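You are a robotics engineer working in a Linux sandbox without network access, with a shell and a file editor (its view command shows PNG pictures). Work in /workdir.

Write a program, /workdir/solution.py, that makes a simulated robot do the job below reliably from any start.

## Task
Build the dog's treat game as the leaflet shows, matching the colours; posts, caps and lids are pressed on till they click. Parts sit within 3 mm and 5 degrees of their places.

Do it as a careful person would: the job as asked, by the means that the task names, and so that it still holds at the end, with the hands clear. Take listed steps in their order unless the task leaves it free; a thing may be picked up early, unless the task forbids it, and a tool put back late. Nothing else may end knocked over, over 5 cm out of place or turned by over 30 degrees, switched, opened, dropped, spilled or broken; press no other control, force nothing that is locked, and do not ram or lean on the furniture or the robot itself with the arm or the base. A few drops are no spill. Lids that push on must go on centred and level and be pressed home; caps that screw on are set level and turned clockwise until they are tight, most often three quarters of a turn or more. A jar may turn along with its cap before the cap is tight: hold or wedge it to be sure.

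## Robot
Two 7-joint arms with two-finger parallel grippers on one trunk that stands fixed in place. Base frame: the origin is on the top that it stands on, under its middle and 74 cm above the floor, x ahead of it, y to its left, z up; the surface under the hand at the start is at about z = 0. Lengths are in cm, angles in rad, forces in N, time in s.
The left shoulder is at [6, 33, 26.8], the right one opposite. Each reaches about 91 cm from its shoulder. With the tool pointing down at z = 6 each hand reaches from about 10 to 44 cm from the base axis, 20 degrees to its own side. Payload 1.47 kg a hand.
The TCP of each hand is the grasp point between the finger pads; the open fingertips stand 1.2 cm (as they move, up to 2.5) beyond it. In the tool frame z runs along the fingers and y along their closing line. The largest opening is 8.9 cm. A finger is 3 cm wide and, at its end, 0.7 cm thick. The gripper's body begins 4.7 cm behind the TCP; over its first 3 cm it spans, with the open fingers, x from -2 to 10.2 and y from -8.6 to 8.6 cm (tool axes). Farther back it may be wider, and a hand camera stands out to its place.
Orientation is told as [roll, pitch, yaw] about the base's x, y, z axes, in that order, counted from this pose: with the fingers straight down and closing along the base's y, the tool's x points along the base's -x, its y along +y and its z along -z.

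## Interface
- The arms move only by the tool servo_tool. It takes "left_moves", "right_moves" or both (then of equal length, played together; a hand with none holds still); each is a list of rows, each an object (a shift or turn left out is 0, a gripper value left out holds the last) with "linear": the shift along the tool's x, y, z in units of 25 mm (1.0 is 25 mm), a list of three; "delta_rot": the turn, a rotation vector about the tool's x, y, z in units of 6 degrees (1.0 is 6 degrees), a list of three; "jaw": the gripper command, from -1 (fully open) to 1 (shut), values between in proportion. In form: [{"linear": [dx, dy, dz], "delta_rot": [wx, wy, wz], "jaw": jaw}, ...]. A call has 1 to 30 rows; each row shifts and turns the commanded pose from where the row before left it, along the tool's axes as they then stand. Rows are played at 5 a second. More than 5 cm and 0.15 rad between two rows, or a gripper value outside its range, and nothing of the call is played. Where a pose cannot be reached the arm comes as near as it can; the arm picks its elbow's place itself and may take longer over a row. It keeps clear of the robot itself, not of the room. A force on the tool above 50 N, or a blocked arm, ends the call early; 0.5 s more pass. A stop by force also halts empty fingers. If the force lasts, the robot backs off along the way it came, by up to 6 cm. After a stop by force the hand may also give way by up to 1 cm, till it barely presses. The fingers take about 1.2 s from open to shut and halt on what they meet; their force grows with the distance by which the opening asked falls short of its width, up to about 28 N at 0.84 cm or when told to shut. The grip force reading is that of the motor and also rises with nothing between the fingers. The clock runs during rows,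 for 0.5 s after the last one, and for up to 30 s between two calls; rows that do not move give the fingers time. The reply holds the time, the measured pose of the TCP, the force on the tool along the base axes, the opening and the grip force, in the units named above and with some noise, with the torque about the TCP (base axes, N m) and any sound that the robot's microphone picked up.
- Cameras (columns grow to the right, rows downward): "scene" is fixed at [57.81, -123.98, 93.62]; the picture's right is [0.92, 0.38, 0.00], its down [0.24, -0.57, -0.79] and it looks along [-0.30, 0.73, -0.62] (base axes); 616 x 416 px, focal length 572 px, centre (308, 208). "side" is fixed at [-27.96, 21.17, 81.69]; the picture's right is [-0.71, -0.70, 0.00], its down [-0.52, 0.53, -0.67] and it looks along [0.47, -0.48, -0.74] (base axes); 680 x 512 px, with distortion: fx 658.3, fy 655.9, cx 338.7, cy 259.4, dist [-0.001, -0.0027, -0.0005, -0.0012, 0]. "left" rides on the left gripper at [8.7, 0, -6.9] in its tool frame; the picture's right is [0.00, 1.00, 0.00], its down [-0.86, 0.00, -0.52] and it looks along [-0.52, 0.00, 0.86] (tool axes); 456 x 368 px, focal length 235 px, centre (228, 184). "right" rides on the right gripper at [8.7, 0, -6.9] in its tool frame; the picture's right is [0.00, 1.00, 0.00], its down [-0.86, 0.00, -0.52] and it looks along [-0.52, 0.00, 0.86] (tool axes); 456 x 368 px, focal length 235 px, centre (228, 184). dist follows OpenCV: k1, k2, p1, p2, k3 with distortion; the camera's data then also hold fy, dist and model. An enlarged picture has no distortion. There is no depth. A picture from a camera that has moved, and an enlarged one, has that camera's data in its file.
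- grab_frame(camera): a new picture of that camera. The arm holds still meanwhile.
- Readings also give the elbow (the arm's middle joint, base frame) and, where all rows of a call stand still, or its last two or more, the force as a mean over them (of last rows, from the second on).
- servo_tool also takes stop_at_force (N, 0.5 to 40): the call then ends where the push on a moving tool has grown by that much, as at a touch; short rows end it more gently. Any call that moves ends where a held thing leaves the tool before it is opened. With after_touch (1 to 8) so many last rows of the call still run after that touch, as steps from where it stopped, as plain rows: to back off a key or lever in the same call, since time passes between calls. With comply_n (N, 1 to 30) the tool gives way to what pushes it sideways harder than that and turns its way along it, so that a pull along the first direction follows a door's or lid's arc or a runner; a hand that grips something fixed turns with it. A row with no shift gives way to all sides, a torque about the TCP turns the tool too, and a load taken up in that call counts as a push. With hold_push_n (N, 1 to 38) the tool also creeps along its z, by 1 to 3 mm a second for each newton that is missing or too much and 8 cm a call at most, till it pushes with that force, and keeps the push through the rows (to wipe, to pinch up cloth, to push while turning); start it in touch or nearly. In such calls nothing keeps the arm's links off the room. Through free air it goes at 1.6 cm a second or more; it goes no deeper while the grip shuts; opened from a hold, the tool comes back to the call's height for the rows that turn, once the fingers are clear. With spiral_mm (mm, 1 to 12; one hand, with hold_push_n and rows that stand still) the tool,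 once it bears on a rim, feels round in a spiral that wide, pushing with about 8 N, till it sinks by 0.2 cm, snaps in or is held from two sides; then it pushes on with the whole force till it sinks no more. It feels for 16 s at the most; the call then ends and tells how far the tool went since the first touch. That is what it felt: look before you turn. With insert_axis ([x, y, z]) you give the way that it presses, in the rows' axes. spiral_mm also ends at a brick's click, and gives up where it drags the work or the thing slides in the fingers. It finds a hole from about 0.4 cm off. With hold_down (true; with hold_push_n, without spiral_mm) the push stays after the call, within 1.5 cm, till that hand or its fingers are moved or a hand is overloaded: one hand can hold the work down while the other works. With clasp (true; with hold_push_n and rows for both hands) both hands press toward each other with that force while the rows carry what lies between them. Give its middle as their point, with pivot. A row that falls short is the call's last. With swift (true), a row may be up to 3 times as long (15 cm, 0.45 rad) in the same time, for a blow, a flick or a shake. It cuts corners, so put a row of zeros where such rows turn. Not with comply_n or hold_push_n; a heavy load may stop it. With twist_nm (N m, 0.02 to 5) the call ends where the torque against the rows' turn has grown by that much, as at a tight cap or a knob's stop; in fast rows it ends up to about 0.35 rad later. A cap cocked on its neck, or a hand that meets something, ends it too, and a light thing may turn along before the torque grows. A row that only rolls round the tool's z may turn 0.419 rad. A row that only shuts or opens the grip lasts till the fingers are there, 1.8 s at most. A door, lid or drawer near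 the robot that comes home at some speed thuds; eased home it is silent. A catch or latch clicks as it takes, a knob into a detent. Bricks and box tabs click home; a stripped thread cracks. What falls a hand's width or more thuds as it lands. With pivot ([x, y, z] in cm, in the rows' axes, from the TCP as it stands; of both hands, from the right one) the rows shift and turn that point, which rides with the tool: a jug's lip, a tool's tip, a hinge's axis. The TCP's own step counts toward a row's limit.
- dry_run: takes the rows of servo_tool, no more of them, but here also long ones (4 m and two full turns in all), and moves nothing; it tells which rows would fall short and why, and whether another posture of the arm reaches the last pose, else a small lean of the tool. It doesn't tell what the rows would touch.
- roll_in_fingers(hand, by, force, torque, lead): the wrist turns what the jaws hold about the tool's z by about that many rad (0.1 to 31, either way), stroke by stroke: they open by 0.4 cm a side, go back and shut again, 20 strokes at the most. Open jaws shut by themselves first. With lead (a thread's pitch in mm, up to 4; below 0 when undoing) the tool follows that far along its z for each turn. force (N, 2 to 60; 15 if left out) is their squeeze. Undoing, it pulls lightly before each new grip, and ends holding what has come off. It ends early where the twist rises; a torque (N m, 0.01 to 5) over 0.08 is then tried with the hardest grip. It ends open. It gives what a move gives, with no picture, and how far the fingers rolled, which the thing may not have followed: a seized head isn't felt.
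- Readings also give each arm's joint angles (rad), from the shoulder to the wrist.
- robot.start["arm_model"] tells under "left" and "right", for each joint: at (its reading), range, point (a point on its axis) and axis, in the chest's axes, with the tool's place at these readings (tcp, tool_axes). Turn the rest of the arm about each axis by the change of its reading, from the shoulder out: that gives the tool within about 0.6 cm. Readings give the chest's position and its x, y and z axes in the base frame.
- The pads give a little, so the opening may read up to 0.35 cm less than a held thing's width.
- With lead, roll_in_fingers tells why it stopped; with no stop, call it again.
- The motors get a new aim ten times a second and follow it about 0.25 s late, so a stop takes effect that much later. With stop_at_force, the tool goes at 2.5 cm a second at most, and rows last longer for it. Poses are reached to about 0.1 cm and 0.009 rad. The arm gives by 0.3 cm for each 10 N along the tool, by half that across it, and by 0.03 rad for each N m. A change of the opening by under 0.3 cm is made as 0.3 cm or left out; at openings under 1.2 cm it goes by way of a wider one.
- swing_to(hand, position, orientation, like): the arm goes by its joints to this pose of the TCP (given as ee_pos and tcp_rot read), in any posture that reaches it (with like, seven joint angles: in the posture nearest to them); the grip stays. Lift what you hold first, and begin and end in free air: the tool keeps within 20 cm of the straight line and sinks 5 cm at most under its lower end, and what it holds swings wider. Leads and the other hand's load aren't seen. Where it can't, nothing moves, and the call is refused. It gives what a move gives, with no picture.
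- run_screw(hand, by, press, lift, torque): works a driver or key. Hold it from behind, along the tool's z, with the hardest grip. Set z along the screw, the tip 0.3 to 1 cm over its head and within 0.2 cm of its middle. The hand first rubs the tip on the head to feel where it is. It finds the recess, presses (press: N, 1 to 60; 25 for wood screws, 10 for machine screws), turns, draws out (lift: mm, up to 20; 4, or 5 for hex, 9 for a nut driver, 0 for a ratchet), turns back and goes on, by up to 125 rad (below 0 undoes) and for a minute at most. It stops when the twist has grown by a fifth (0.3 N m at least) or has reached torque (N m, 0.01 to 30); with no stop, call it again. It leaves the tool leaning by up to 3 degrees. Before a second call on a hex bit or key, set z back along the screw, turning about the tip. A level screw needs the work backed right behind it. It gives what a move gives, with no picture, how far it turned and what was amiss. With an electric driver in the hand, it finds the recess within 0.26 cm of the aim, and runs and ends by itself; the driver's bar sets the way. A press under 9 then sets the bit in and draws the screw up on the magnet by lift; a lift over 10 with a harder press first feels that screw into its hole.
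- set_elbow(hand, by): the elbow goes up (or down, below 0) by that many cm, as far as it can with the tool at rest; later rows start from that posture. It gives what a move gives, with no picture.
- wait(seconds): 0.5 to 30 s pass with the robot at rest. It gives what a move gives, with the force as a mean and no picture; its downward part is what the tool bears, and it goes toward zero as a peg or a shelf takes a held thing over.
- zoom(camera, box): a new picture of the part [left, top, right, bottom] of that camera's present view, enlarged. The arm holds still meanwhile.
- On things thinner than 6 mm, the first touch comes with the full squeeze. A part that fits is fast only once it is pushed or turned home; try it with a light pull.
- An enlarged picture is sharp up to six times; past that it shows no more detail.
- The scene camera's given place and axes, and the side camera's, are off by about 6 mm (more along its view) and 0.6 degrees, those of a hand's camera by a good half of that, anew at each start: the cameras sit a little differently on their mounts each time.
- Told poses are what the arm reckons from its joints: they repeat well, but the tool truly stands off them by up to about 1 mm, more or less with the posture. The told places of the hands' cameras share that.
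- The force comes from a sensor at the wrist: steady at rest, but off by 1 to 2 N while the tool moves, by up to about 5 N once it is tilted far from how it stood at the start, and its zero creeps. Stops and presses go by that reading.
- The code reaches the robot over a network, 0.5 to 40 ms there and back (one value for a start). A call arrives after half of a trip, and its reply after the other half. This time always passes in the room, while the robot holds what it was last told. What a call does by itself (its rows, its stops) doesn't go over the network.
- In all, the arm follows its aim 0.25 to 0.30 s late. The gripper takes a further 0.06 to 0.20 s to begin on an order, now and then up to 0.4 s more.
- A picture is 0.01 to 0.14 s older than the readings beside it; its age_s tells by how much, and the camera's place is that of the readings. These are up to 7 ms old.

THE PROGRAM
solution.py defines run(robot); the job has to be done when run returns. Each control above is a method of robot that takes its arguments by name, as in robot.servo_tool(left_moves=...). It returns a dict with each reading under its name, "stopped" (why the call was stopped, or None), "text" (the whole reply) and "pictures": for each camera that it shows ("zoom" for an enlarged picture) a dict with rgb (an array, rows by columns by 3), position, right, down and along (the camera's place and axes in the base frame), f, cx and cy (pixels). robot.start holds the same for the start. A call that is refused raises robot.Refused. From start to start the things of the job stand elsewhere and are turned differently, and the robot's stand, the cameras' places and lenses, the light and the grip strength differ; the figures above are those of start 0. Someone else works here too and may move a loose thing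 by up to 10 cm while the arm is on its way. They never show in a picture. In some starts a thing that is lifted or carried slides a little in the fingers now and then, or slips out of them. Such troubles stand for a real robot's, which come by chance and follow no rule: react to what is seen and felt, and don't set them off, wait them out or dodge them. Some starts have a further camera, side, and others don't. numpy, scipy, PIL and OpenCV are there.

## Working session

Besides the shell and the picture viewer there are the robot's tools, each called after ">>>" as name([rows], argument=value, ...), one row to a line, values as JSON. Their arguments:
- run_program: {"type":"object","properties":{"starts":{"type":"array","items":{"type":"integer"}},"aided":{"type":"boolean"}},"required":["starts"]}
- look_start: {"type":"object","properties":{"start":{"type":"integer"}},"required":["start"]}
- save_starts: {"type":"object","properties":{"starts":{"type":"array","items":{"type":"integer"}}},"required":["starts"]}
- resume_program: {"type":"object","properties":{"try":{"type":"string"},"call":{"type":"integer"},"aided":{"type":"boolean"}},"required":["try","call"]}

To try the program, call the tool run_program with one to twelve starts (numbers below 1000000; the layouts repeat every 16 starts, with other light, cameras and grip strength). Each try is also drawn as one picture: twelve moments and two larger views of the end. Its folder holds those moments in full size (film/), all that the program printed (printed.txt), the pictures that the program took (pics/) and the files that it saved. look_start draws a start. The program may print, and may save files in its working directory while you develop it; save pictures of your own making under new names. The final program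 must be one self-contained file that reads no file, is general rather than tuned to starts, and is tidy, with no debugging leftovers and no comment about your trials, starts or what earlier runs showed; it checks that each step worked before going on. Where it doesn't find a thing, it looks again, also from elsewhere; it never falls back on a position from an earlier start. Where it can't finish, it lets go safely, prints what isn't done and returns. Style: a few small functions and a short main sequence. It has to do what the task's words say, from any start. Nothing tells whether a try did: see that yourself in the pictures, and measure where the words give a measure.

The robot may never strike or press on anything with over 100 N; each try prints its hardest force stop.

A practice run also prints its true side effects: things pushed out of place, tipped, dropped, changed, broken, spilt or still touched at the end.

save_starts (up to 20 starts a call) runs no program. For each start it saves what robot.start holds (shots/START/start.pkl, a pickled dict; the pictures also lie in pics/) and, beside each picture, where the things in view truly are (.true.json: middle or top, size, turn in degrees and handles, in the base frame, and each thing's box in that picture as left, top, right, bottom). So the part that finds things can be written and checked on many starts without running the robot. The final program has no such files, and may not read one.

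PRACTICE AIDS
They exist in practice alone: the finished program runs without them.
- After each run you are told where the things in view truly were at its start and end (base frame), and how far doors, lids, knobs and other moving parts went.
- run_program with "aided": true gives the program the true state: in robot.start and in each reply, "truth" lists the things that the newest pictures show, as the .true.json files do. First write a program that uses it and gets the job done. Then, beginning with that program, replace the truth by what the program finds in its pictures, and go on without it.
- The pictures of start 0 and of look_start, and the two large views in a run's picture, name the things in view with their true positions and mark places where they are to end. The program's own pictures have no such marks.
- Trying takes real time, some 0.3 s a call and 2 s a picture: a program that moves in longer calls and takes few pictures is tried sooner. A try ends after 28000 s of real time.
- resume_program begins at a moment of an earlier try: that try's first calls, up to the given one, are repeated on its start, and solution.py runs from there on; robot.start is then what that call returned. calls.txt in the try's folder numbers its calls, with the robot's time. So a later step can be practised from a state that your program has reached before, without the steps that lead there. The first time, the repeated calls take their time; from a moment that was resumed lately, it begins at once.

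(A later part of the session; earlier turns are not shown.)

View /workdir/dev/m0.png

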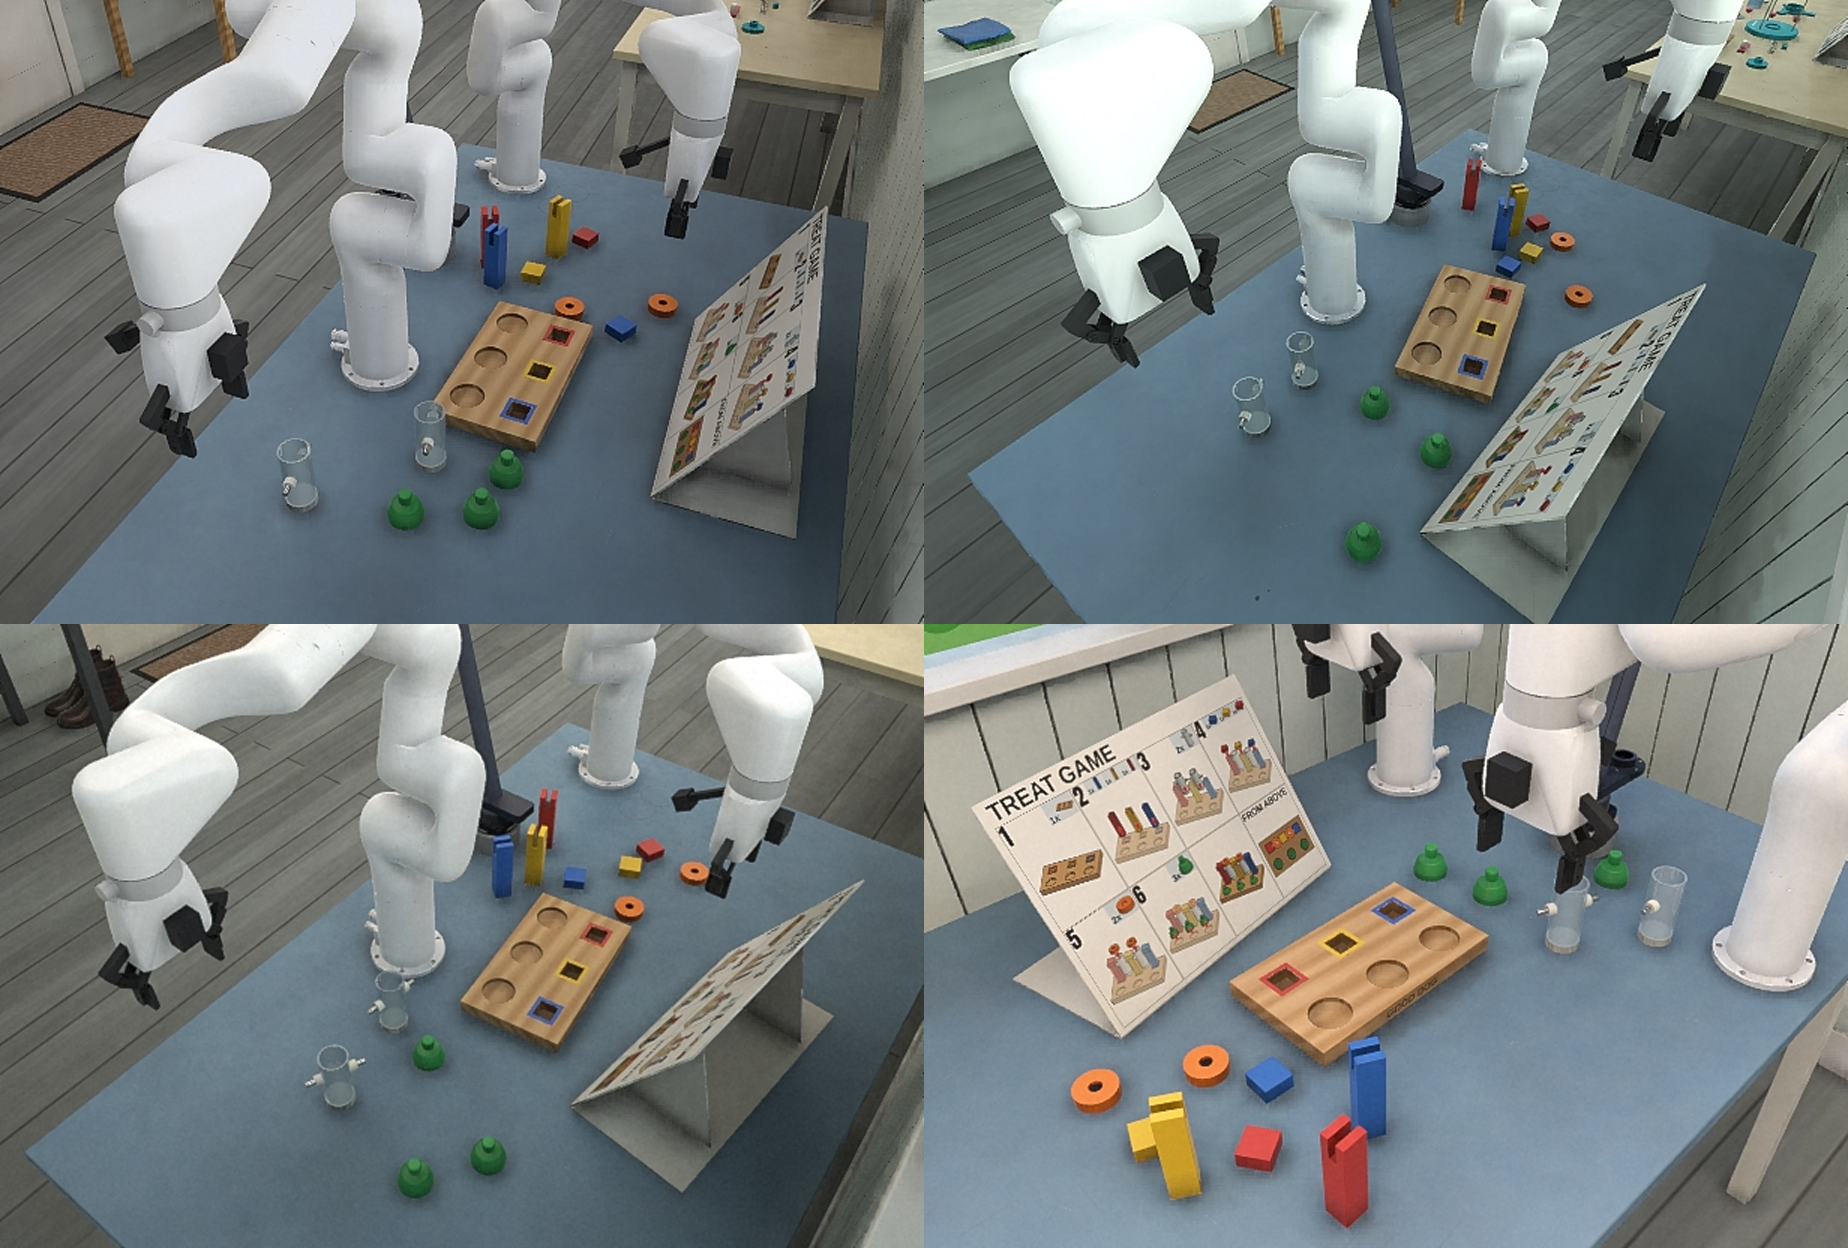

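View /workdir/dev/m1.png

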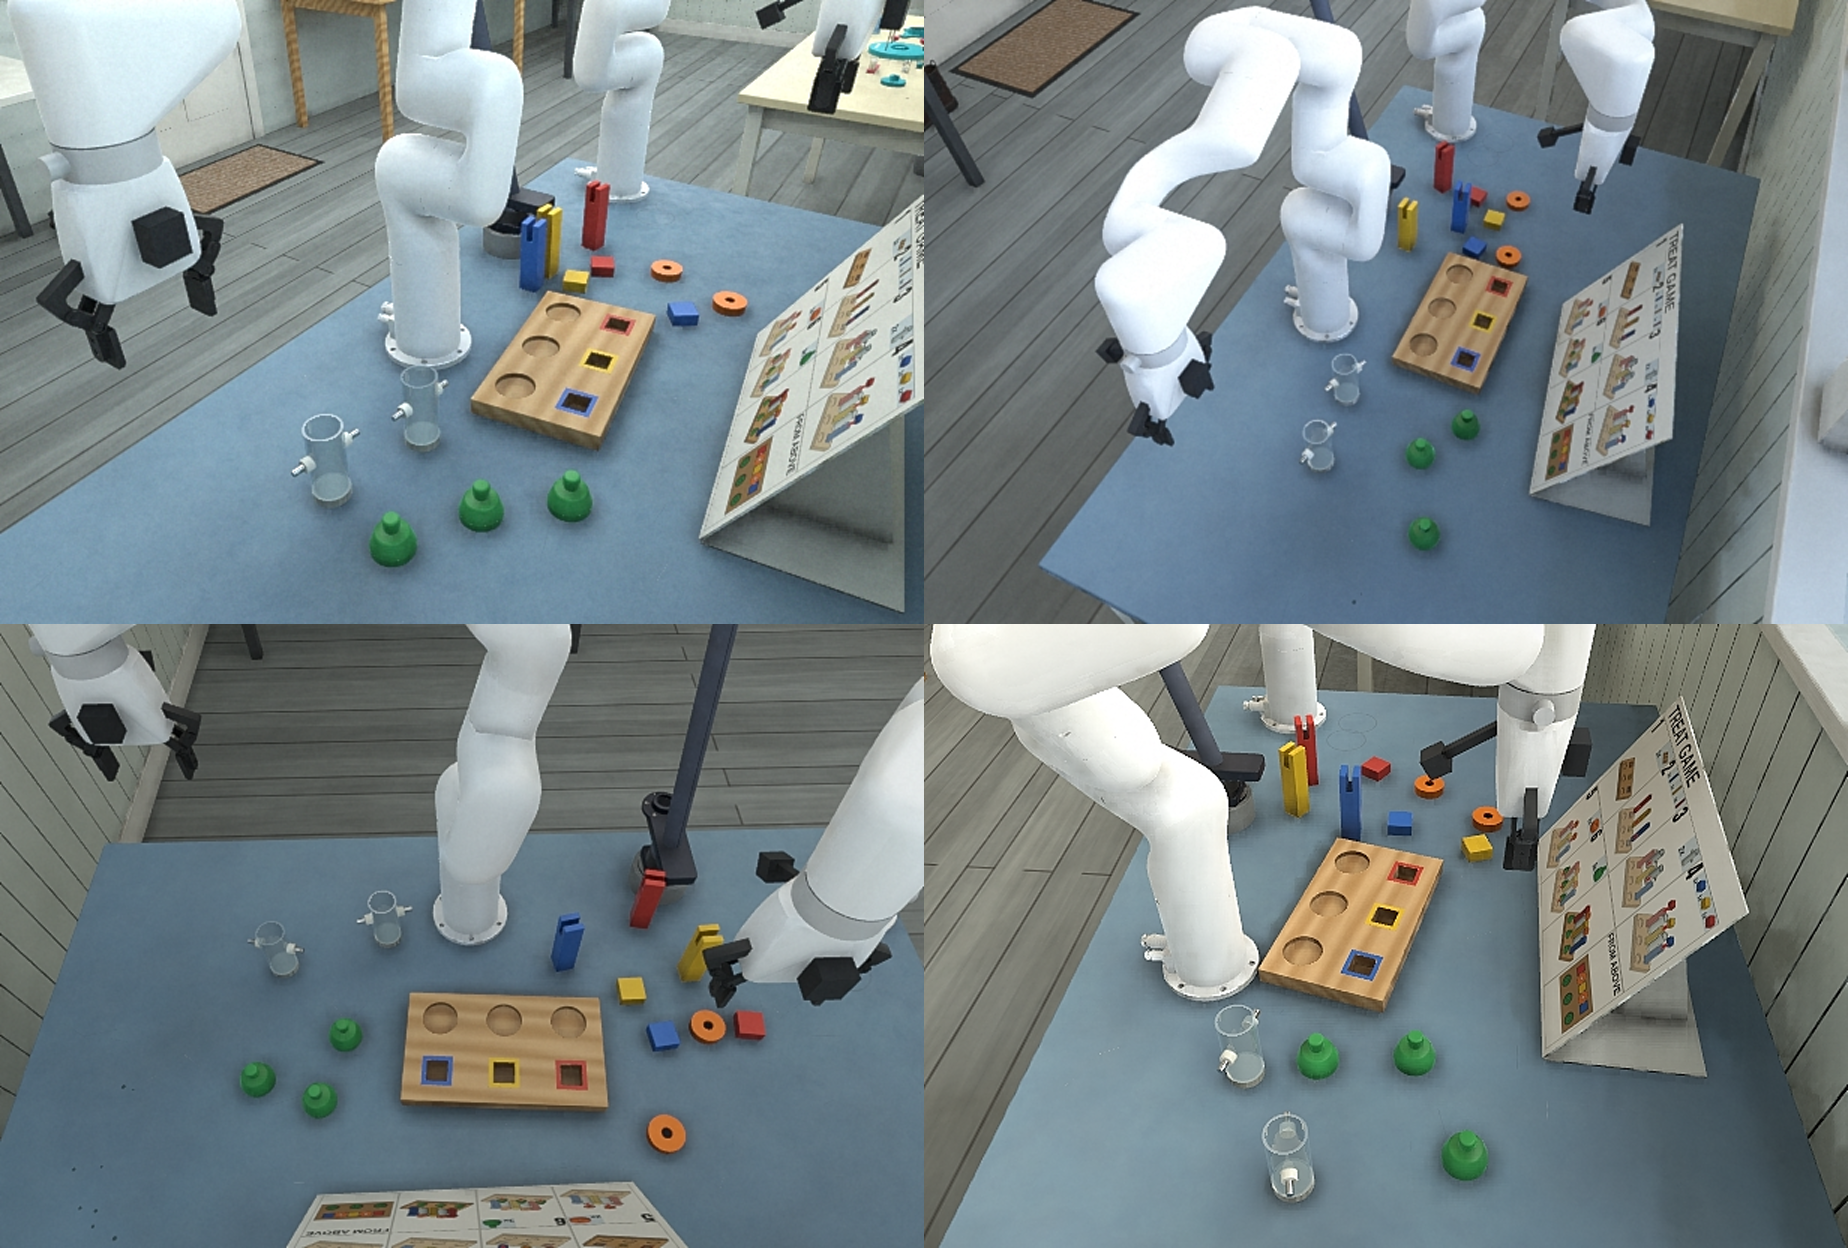

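View /workdir/dev/m2.png

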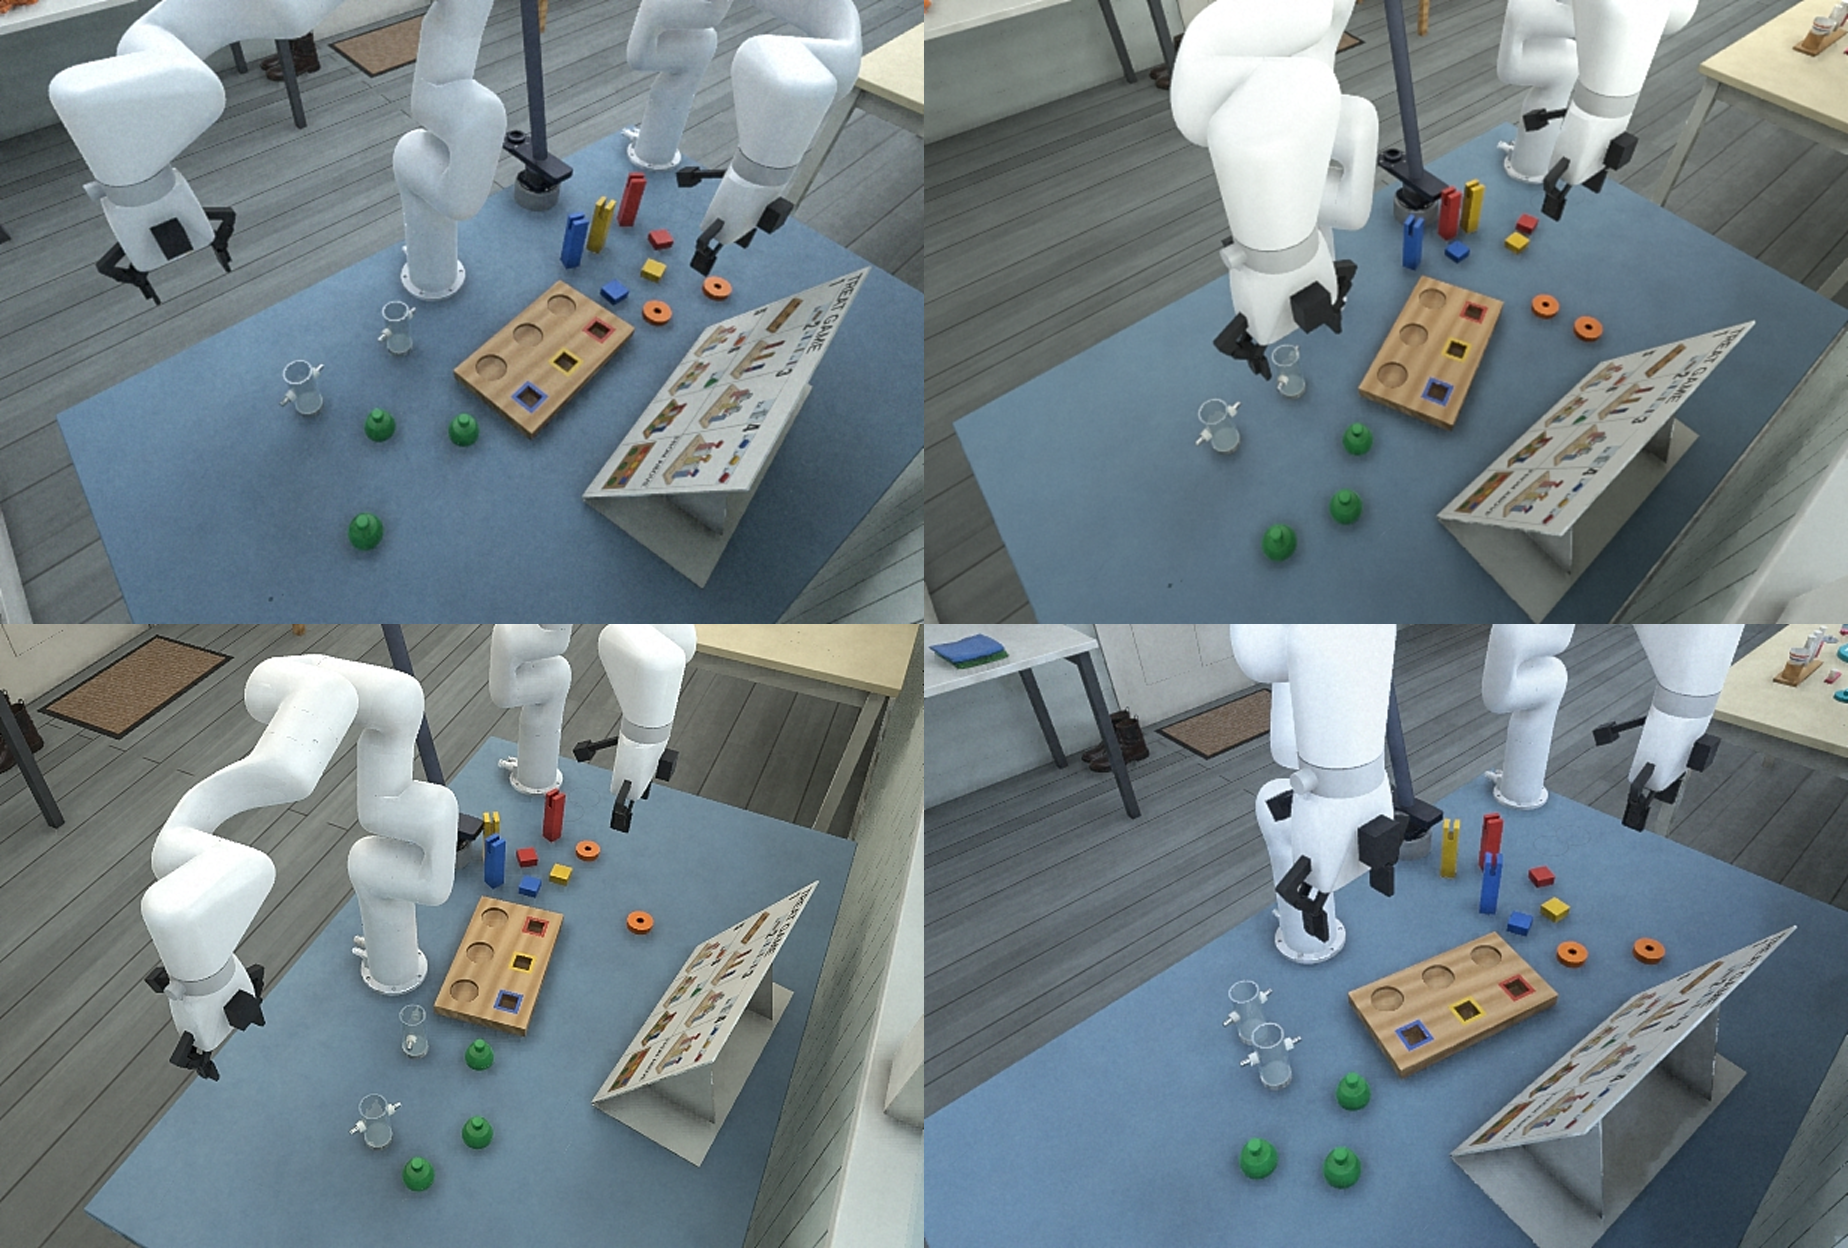

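View /workdir/dev/m3.png

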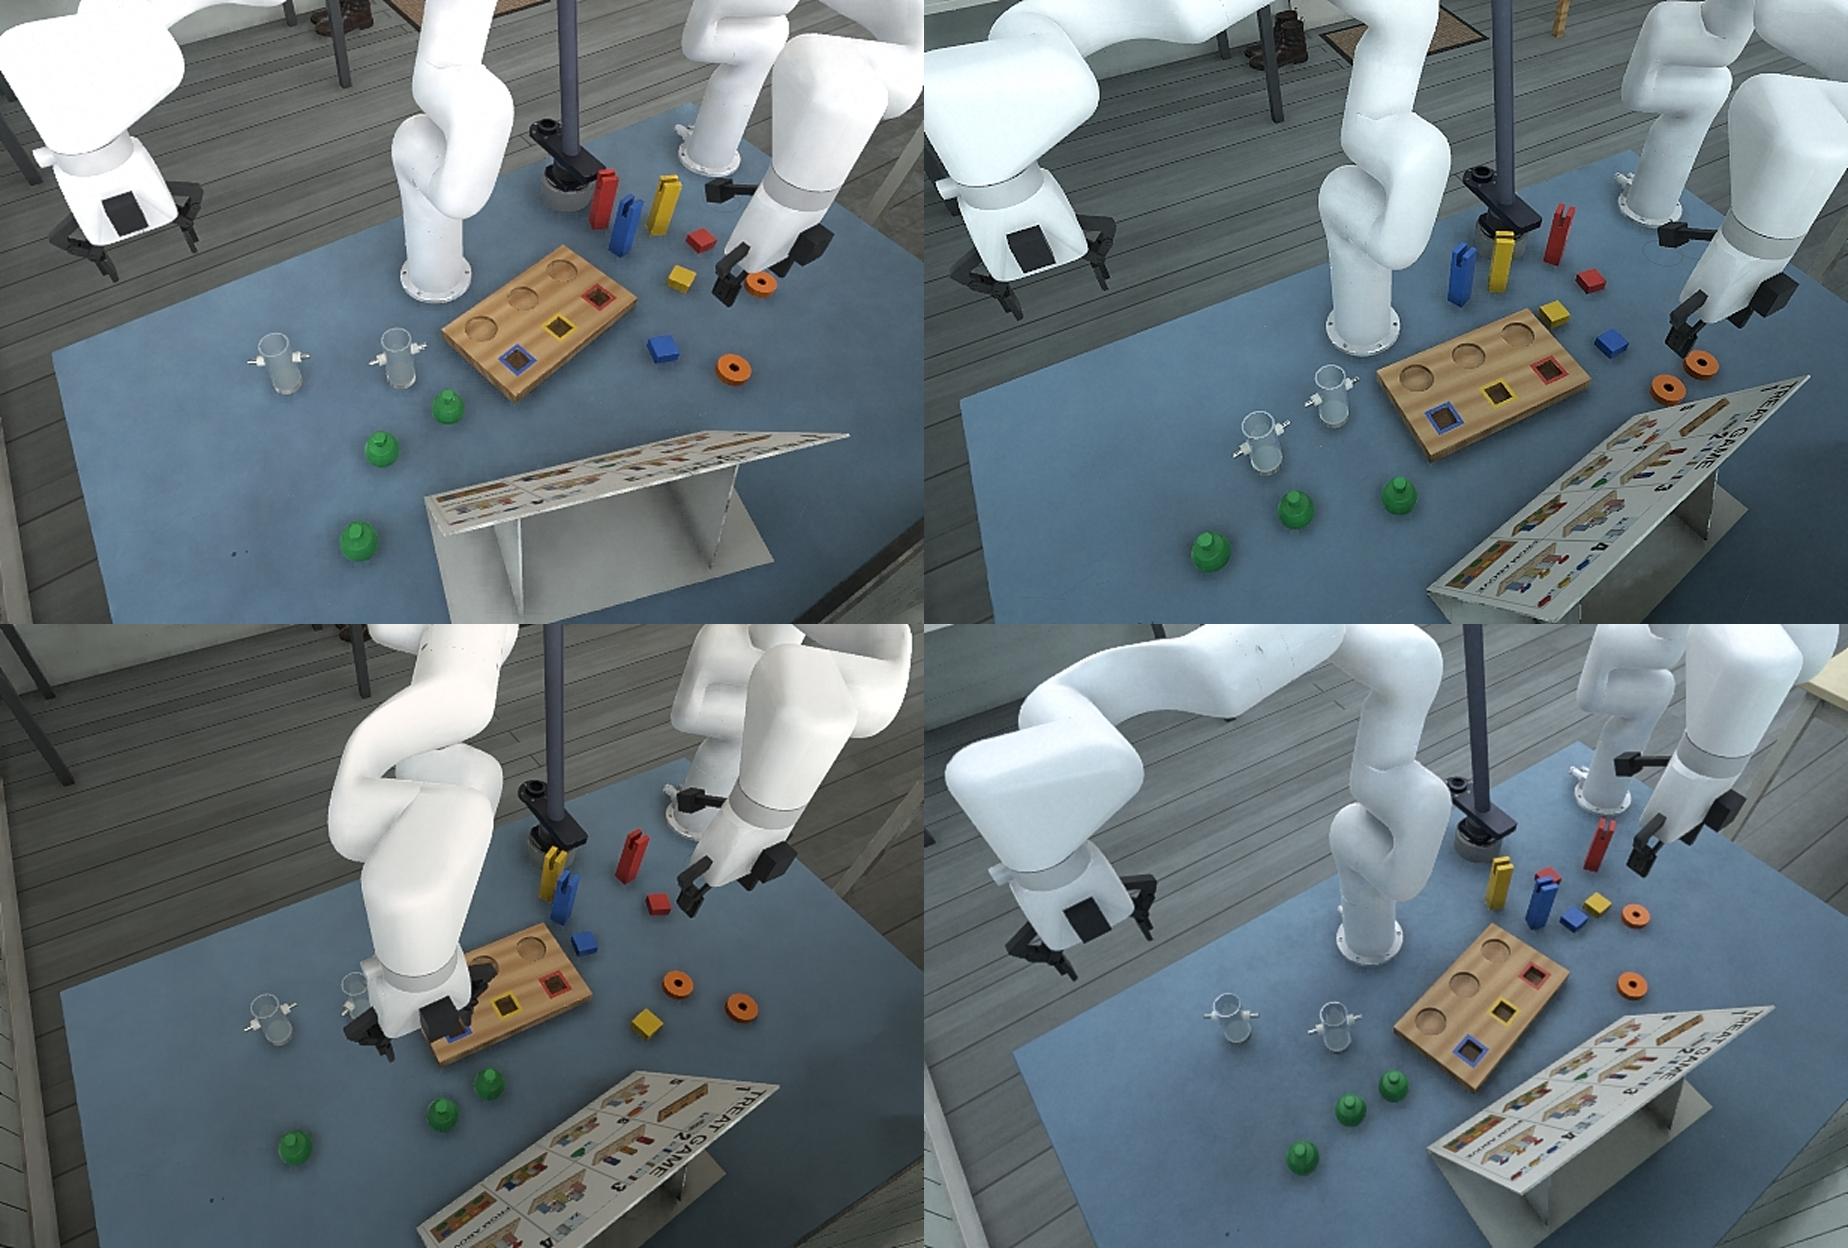

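```bash
cd /workdir; cat > solution.py <<'E'
import numpy as np, cv2
def run(robot):
    def z(cam, box, name):
        r = robot.zoom(camera=cam, box=box)
        p = r['pictures']['zoom']
        print(name, p['rgb'].shape, {k:v for k,v in p.items() if k!='rgb'}, r['time_s'] if 'time_s' in r else None, list(r))
        print(r['text'])
    z('scene',[20,20,290,290],'leaf')
    z('scene',[30,80,170,200],'a')
    z('scene',[130,30,270,150],'b')
    z('scene',[80,160,220,280],'c')
    z('scene',[170,110,290,220],'d')
    z('scene',[200,160,390,300],'board')
    z('scene',[400,150,520,230],'tubes')
    z('scene',[90,270,200,390],'parts')
    z('scene',[200,270,330,410],'parts')
    z('scene',[320,135,400,195],'cups')
E
```

```text
(no output)
```

>>> run_program(starts=[3])

```text
start 3: the program ran to its end; ended at 0 s after 10 calls; force stops 0; side effects: none; picture: runs/002_start3/film.png
truly, at the start (base frame, cm): treat game board middle [45.2, -0.8, 1.4], turned -178.0 degrees; green cup middle [22.8, -10.5, 2.3], turned 19.0 degrees; green cup middle [20.9, -0.6, 2.3], turned 19.0 degrees; green cup middle [5.1, 9.0, 2.3], turned -20.0 degrees; treat tube middle [22.2, 13.1, 5.0], turned 158.0 degrees; treat tube middle [12.1, 20.8, 5.0], turned 178.0 degrees; red post middle [69.6, 23.4, 6.0], turned -176.0 degrees; red post cap middle [71.7, 12.4, 1.0], turned -146.0 degrees; yellow post middle [79.2, 10.2, 6.0], turned 150.0 degrees; yellow post cap middle [79.0, 3.6, 1.0], turned 159.0 degrees; blue post middle [61.4, 17.6, 6.0], turned 154.0 degrees; blue post cap middle [65.3, 5.8, 1.0], turned 179.0 degrees; orange lid middle [69.0, -0.8, 0.8], turned -6.0 degrees; orange lid middle [79.7, -6.1, 0.8], turned -12.0 degrees;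 leaflet middle [55.3, -25.9, 13.3], turned -167.0 degrees
truly, at the end (base frame, cm): treat game board middle [45.2, -0.8, 1.4], turned -178.0 degrees; green cup middle [22.8, -10.5, 2.3], turned 19.0 degrees; green cup middle [20.9, -0.6, 2.3], turned 19.0 degrees; green cup middle [5.1, 9.0, 2.3], turned -20.0 degrees; treat tube middle [22.2, 13.1, 5.0], turned 158.0 degrees; treat tube middle [12.1, 20.8, 5.0], turned 178.0 degrees; red post middle [69.6, 23.4, 6.0], turned -176.0 degrees; red post cap middle [71.7, 12.4, 1.0], turned -146.0 degrees; yellow post middle [79.2, 10.2, 6.0], turned 150.0 degrees; yellow post cap middle [79.0, 3.6, 1.0], turned 159.0 degrees; blue post middle [61.4, 17.6, 6.0], turned 154.0 degrees; blue post cap middle [65.3, 5.8, 1.0], turned 179.0 degrees; orange lid middle [69.0, -0.8, 0.8], turned -6.0 degrees; orange lid middle [79.7, -6.1, 0.8], turned -12.0 degrees; leaflet middle [55.3, -25.9, 13.3], turned -167.0 degrees
, -0.6322]), 'f': 1981.0, 'cx': 855.7, 'cy': 166.4, 'age_s': 0.07} None ['stopped', 'text', '3.47 times; it has an f, cx and cy of its own', 'pictures']
3.47 times; it has an f, cx and cy of its own
d (416, 616, 3) {'position': array([99.78, 60.23, 73.36]), 'right': array([-0.7196,  0.6944,  0.    ]), 'down': array([ 0.439 ,  0.4549, -0.7748]), 'along': array([-0.538 , -0.5575, -0.6322]), 'f': 2161.1, 'cx': 603.0, 'cy': 370.6, 'age_s': 0.09} None ['stopped', 'text', '3.78 times; it has an f, cx and cy of its own', 'pictures']
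3.78 times; it has an f, cx and cy of its own
board (416, 616, 3) {'position': array([99.78, 60.23, 73.36]), 'right': array([-0.7196,  0.6944,  0.    ]), 'down': array([ 0.439 ,  0.4549, -0.7748]), 'along': array([-0.538 , -0.5575, -0.6322]), 'f': 1698.0, 'cx': 346.6, 'cy': 142.6, 'age_s': 0.053} None ['stopped', 'text', '2.97 times; it has an f, cx and cy of its own', 'pictures']
2.97 times; it has an f, cx and cy of its own
tubes (416, 616, 3) {'position': array([99.78, 60.23, 73.36]), 'right': array([-0.7196,  0.6944,  0.    ]), 'down': array([ 0.439 ,  0.4549, -0.7748]), 'along': array([-0.538 , -0.5575, -0.6322]), 'f': 2933.5, 'cx': -472.3, 'cy': 300.4, 'age_s': 0.073} None ['stopped', 'text', '5.13 times; it has an f, cx and cy of its own', 'pictures']
5.13 times; it has an f, cx and cy of its own
parts (416, 616, 3) {'position': array([99.78, 60.23, 73.36]), 'right': array([-0.7196,  0.6944,  0.    ]), 'down': array([ 0.439 ,  0.4549, -0.7748]), 'along': array([-0.538 , -0.5575, -0.6322]), 'f': 1981.0, 'cx': 873.1, 'cy': -214.9, 'age_s': 0.093} None ['stopped', 'text', '3.47 times; it has an f, cx and cy of its own', 'pictures']
3.47 times; it has an f, cx and cy of its own
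parts (416, 616, 3) {'position': array([99.78, 60.23, 73.36]), 'right': array([-0.7196,  0.6944,  0.    ]), 'down': array([ 0.439 ,  0.4549, -0.7748]), 'along': array([-0.538 , -0.5575, -0.6322]), 'f': 1698.0, 'cx': 435.8, 'cy': -184.2, 'age_s': 0.056} None ['stopped', 'text', '2.97 times; it has an f, cx and cy of its own', 'pictures']
2.97 times; it has an f, cx and cy of its own
cups (416, 616, 3) {'position': array([99.78, 60.23, 73.36]), 'right': array([-0.7196,  0.6944,  0.    ]), 'down': array([ 0.439 ,  0.4549, -0.7748]), 'along': array([-0.538 , -0.5575, -0.6322]), 'f': 3962.1, 'cx': -52.5, 'cy': 506.1, 'age_s': 0.066} None ['stopped', 'text', '6.93 times; it has an f, cx and cy of its own', 'pictures']
6.93 times; it has an f, cx and cy of its own
```

```bash
cd /workdir; ls runs/002_start3 runs/002_start3/pics; cat runs/002_start3/calls.txt; cat > dev/mont.py <<'E'
import cv2,sys,numpy as np
# usage: mont.py out cols scale files...
out,cols,sc=sys.argv[1],int(sys.argv[2]),float(sys.argv[3])
ims=[]
for f in sys.argv[4:]:
    i=cv2.imread(f)
    i=cv2.resize(i,None,fx=sc,fy=sc,interpolation=cv2.INTER_CUBIC if sc>1 else cv2.INTER_AREA)
    cv2.putText(i,f.split('/')[-1][:-4],(3,14),0,0.5,(0,255,255),1)
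    ims.append(i)
H=max(i.shape[0] for i in ims);W=max(i.shape[1] for i in ims)
rows=(len(ims)+cols-1)//cols
M=np.zeros((rows*H,cols*W,3),np.uint8)
for k,i in enumerate(ims):
    M[k//cols*H:k//cols*H+i.shape[0],k%cols*W:k%cols*W+i.shape[1]]=i
cv2.imwrite(out,M)
E
cd runs/002_start3/pics; f=($(ls *zoom*.png)); echo ${f[@]}; python3 /workdir/dev/mont.py /workdir/dev/a.png 2 1.5 ${f[@]:1:4};  python3 /workdir/dev/mont.py /workdir/dev/b.png 2 1.3 ${f[@]:5:5} ${f[0]}
```

```text
runs/002_start3:
calls.txt
film
film.png
pics
printed.txt
solution.py

runs/002_start3/pics:
000_left.json
000_left.png
000_right.json
000_right.png
000_scene.json
000_scene.png
000_side.json
000_side.png
001_zoom.json
001_zoom.png
002_zoom.json
002_zoom.png
003_zoom.json
003_zoom.png
004_zoom.json
004_zoom.png
005_zoom.json
005_zoom.png
006_zoom.json
006_zoom.png
007_zoom.json
007_zoom.png
008_zoom.json
008_zoom.png
009_zoom.json
009_zoom.png
010_zoom.json
010_zoom.png
1 0.1 s zoom
2 0.1 s zoom
3 0.1 s zoom
4 0.1 s zoom
5 0.1 s zoom
6 0.2 s zoom
7 0.2 s zoom
8 0.2 s zoom
9 0.2 s zoom
10 0.2 s zoom
001_zoom.png 002_zoom.png 003_zoom.png 004_zoom.png 005_zoom.png 006_zoom.png 007_zoom.png 008_zoom.png 009_zoom.png 010_zoom.png
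```

View /workdir/dev/a.png

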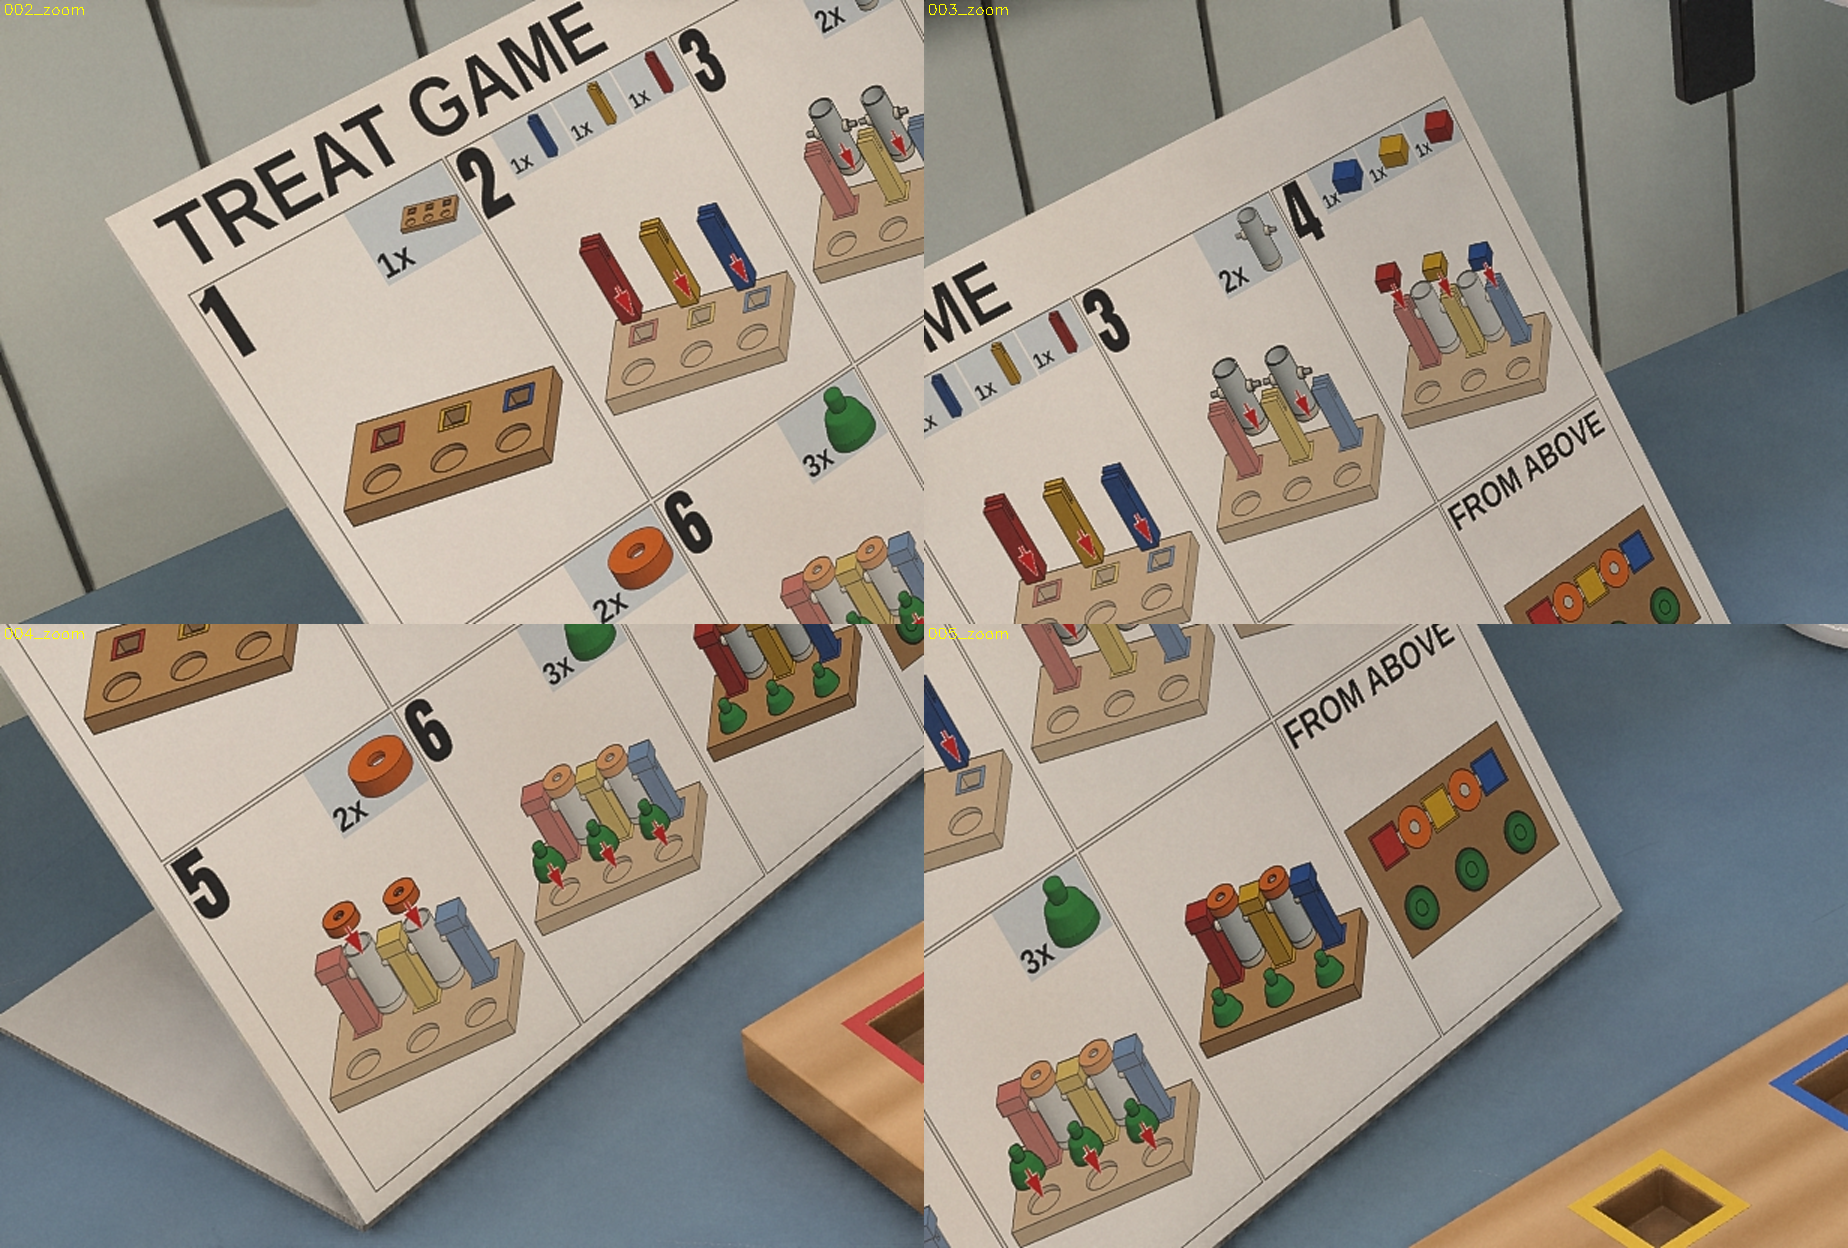

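View /workdir/dev/b.png

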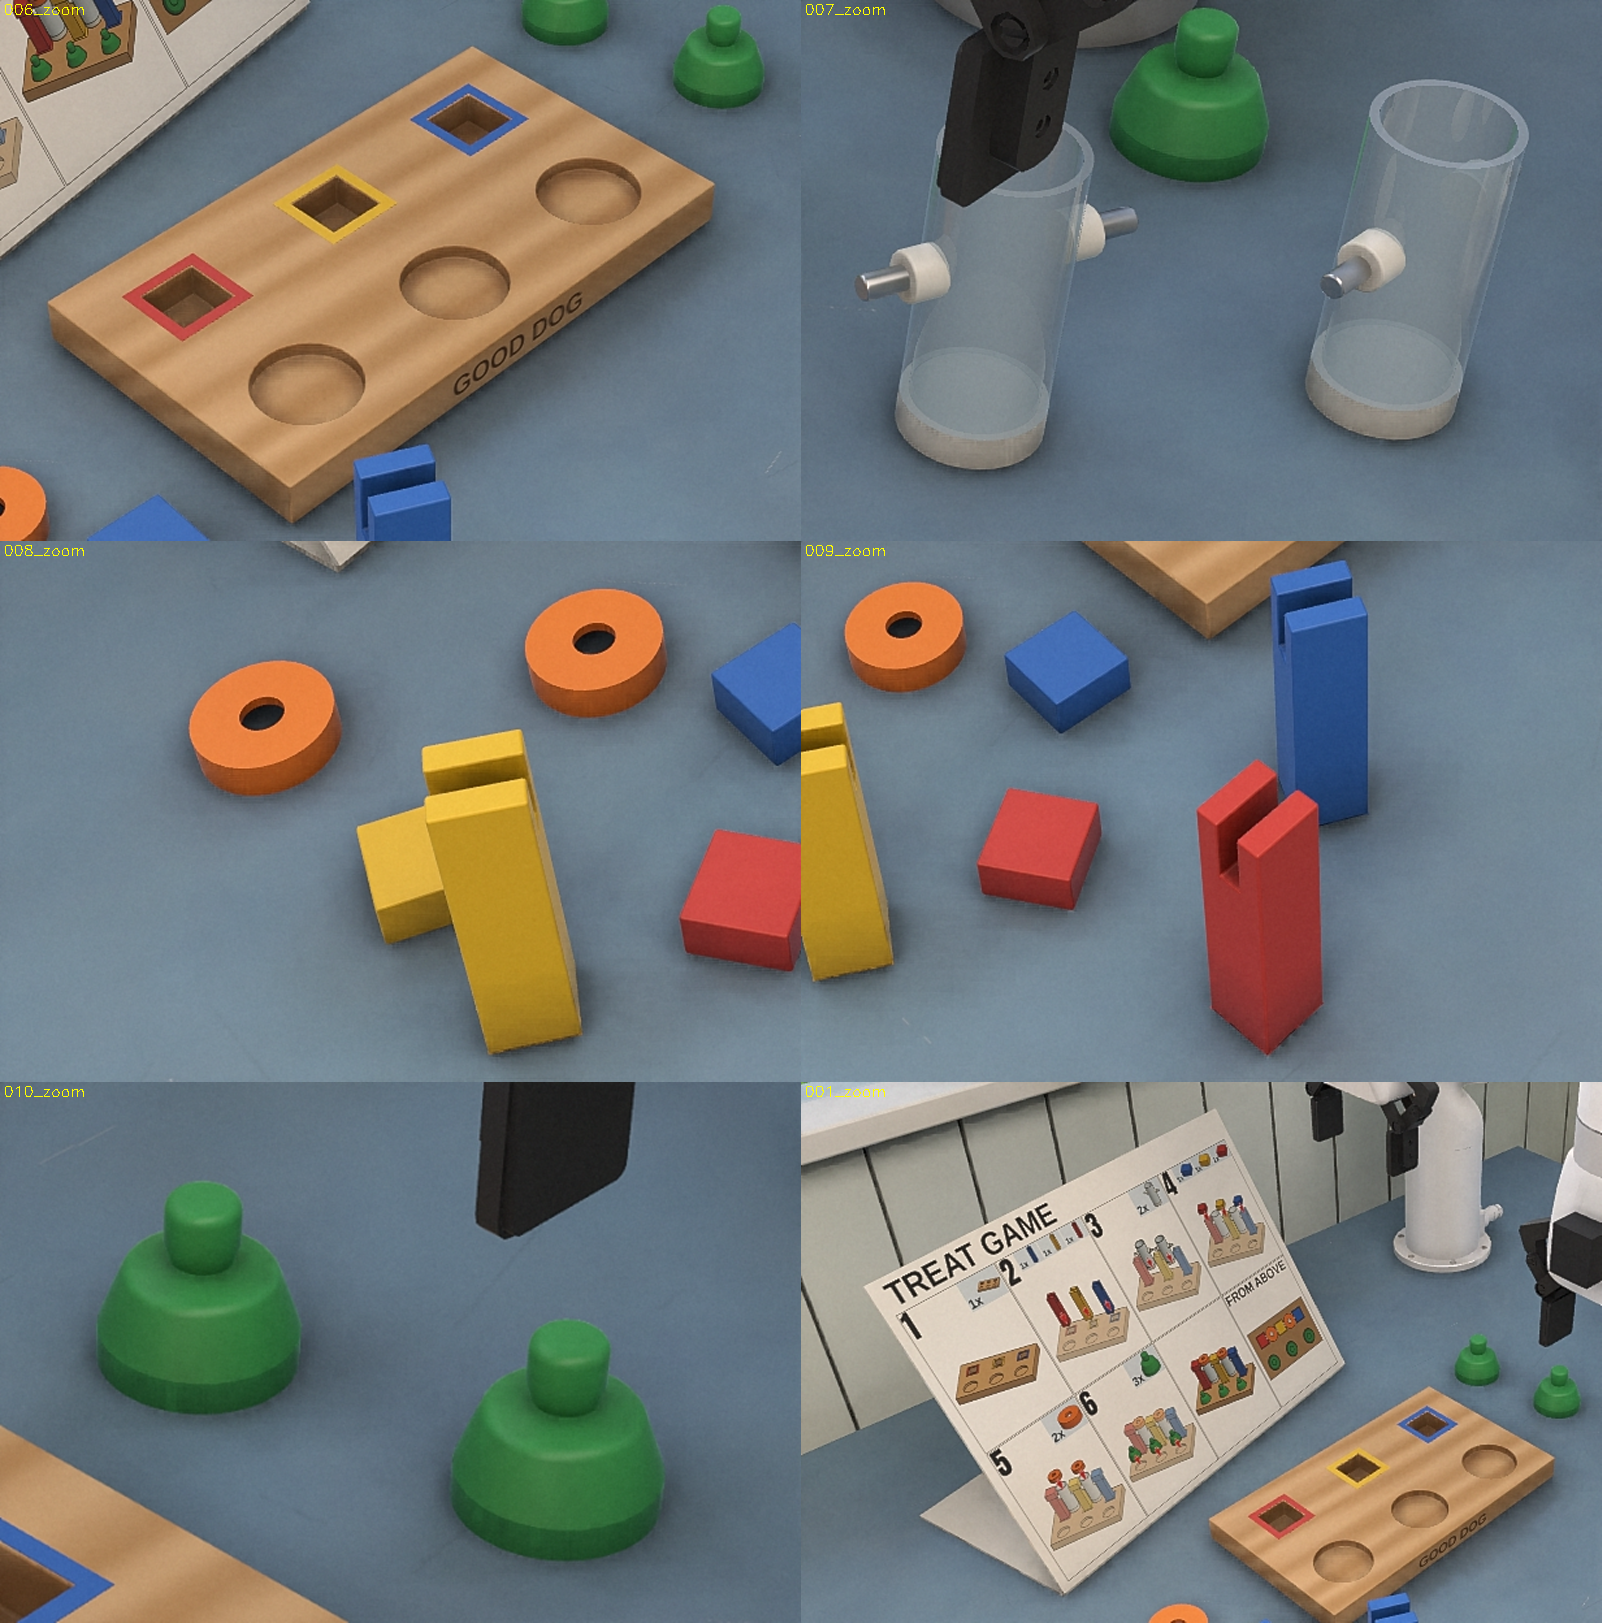

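```bash
cd /workdir; cat > dev/base.py <<'E'
import numpy as np, cv2
from scipy.spatial.transform import Rotation as Rot
R0 = np.diag([-1., 1., -1.])
def rz(a): return Rot.from_euler('z', a).as_matrix()
def ry(a): return Rot.from_euler('y', a).as_matrix()
def down(yaw, tilt=0.): return rz(yaw) @ ry(tilt) @ R0
def rpy(R): return Rot.from_matrix(R @ R0).as_euler('xyz').tolist()
class B:
    def __init__(s, robot):
        s.robot = robot; s.r = dict(robot.start)
    def upd(s, r):
        s.r.update(r); return r
    def pose(s, h):
        return np.array(s.r[h+'_ee_pos']), Rot.from_euler('xyz', s.r[h+'_tcp_rot']).as_matrix() @ R0
    def rows(s, h, p, R, step=4., astep=0.13, start=None):
        p0, Ra = start or s.pose(h)
        w = Rot.from_matrix(Ra.T @ R).as_rotvec(); d = np.array(p) - p0
        n = max(1, int(np.ceil(max(np.linalg.norm(d)/step, np.linalg.norm(w)/astep))))
        out = []
        for i in range(n):
            Ri = Ra @ Rot.from_rotvec(w*i/n).as_matrix()
            out.append({'linear': (Ri.T @ d/n/2.5).tolist(), 'delta_rot': (w/n/np.radians(6)).tolist()})
        return out
    def go(s, h, p, R=None, step=4., **k):
        R = s.pose(h)[1] if R is None else R
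        rows = s.rows(h, p, R, step)
        for i in range(0, len(rows), 30):
            r = s.upd(s.robot.servo_tool(**{h+'_moves': rows[i:i+30]}, **k))
            if r['stopped']: break
        return r
    def jaw(s, h, j, n=1):
        return s.upd(s.robot.servo_tool(**{h+'_moves': [{'jaw': j}]*n}))
    def proj(s, pic, X):
        d = np.array(X) - pic['position']
        return np.array([pic['cx'] + pic['f']*(d@pic['right'])/(d@pic['along']), pic['cy'] + pic['f']*(d@pic['down'])/(d@pic['along'])])
    def zoom_at(s, cam, X, rad, pic=None):
        pic = pic or s.robot.grab_frame(camera=cam)['pictures'][cam]
        u = s.proj(pic, X); r = rad*pic['f']/((np.array(X)-pic['position'])@pic['along'])
        H, W = pic['rgb'].shape[:2]
        box = [max(0,u[0]-r), max(0,u[1]-r), min(W,u[0]+r), min(H,u[1]+r)]
        return s.robot.zoom(camera=cam, box=[int(v) for v in box])['pictures']['zoom']
E
cat > dev/e1.py <<'E'
def run(robot):
    b = B(robot)
    print(robot.start.get('truth'))
    r = b.go('right', [20,-62,30], down(0)); print(r['text']); print(list(r), list(r.get('pictures',{})))
    r = b.go('left', [40,25,30], down(0)); print(r['text'])
    r = robot.dry_run(right_moves=b.rows('right',[10,-47,9],down(0),step=100,astep=3)); print(r)
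    r = robot.dry_run(right_moves=b.rows('right',[15,-62,9],down(0),step=100,astep=3)); print(r)
    r = robot.dry_run(right_moves=b.rows('right',[85,-62,9],down(0),step=100,astep=3)); print(r)
    r = robot.dry_run(right_moves=b.rows('right',[20,-62,30],down(3),step=100,astep=1)); print(r)
    r = robot.dry_run(right_moves=b.rows('right',[20,-62,30],down(-3),step=100,astep=1)); print(r)
    sc = robot.start['pictures']['scene']
    P=[30,-75,30]
    r = b.go('right', P, down(0)); 
    # face-on and edge-on to the scene camera
    d = sc['position'][:2]-P[:2]; a = np.arctan2(d[1],d[0])
    for yaw in (a, a+np.pi/2):
        r = b.go('right', P, down(yaw)); print(yaw, r['text'])
        for j in (-1,-0.3,0.2,1):
            r = b.jaw('right', j); print(j, r['time_s'], r['right_finger_gap'], r['right_grasp_force'], r['right_ee_pos'])
            b.zoom_at('scene', np.array(P)+[0,0,7], 13, sc)
            if yaw==a: robot.grab_frame(camera='right')
    b.jaw('right',-1)
    r = b.upd(robot.swing_to(hand='right', position=[30,-27,25], orientation=rpy(down(0)))); print(r['text'])
    robot.grab_frame(camera='right')
    robot.grab_frame(camera='scene')
    robot.grab_frame(camera='side')
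    b.zoom_at('scene',[0,0,8],14)
    b.zoom_at('side',[0,0,8],14)
E
cat dev/base.py dev/e1.py > solution.py
```

```text
(no output)
```

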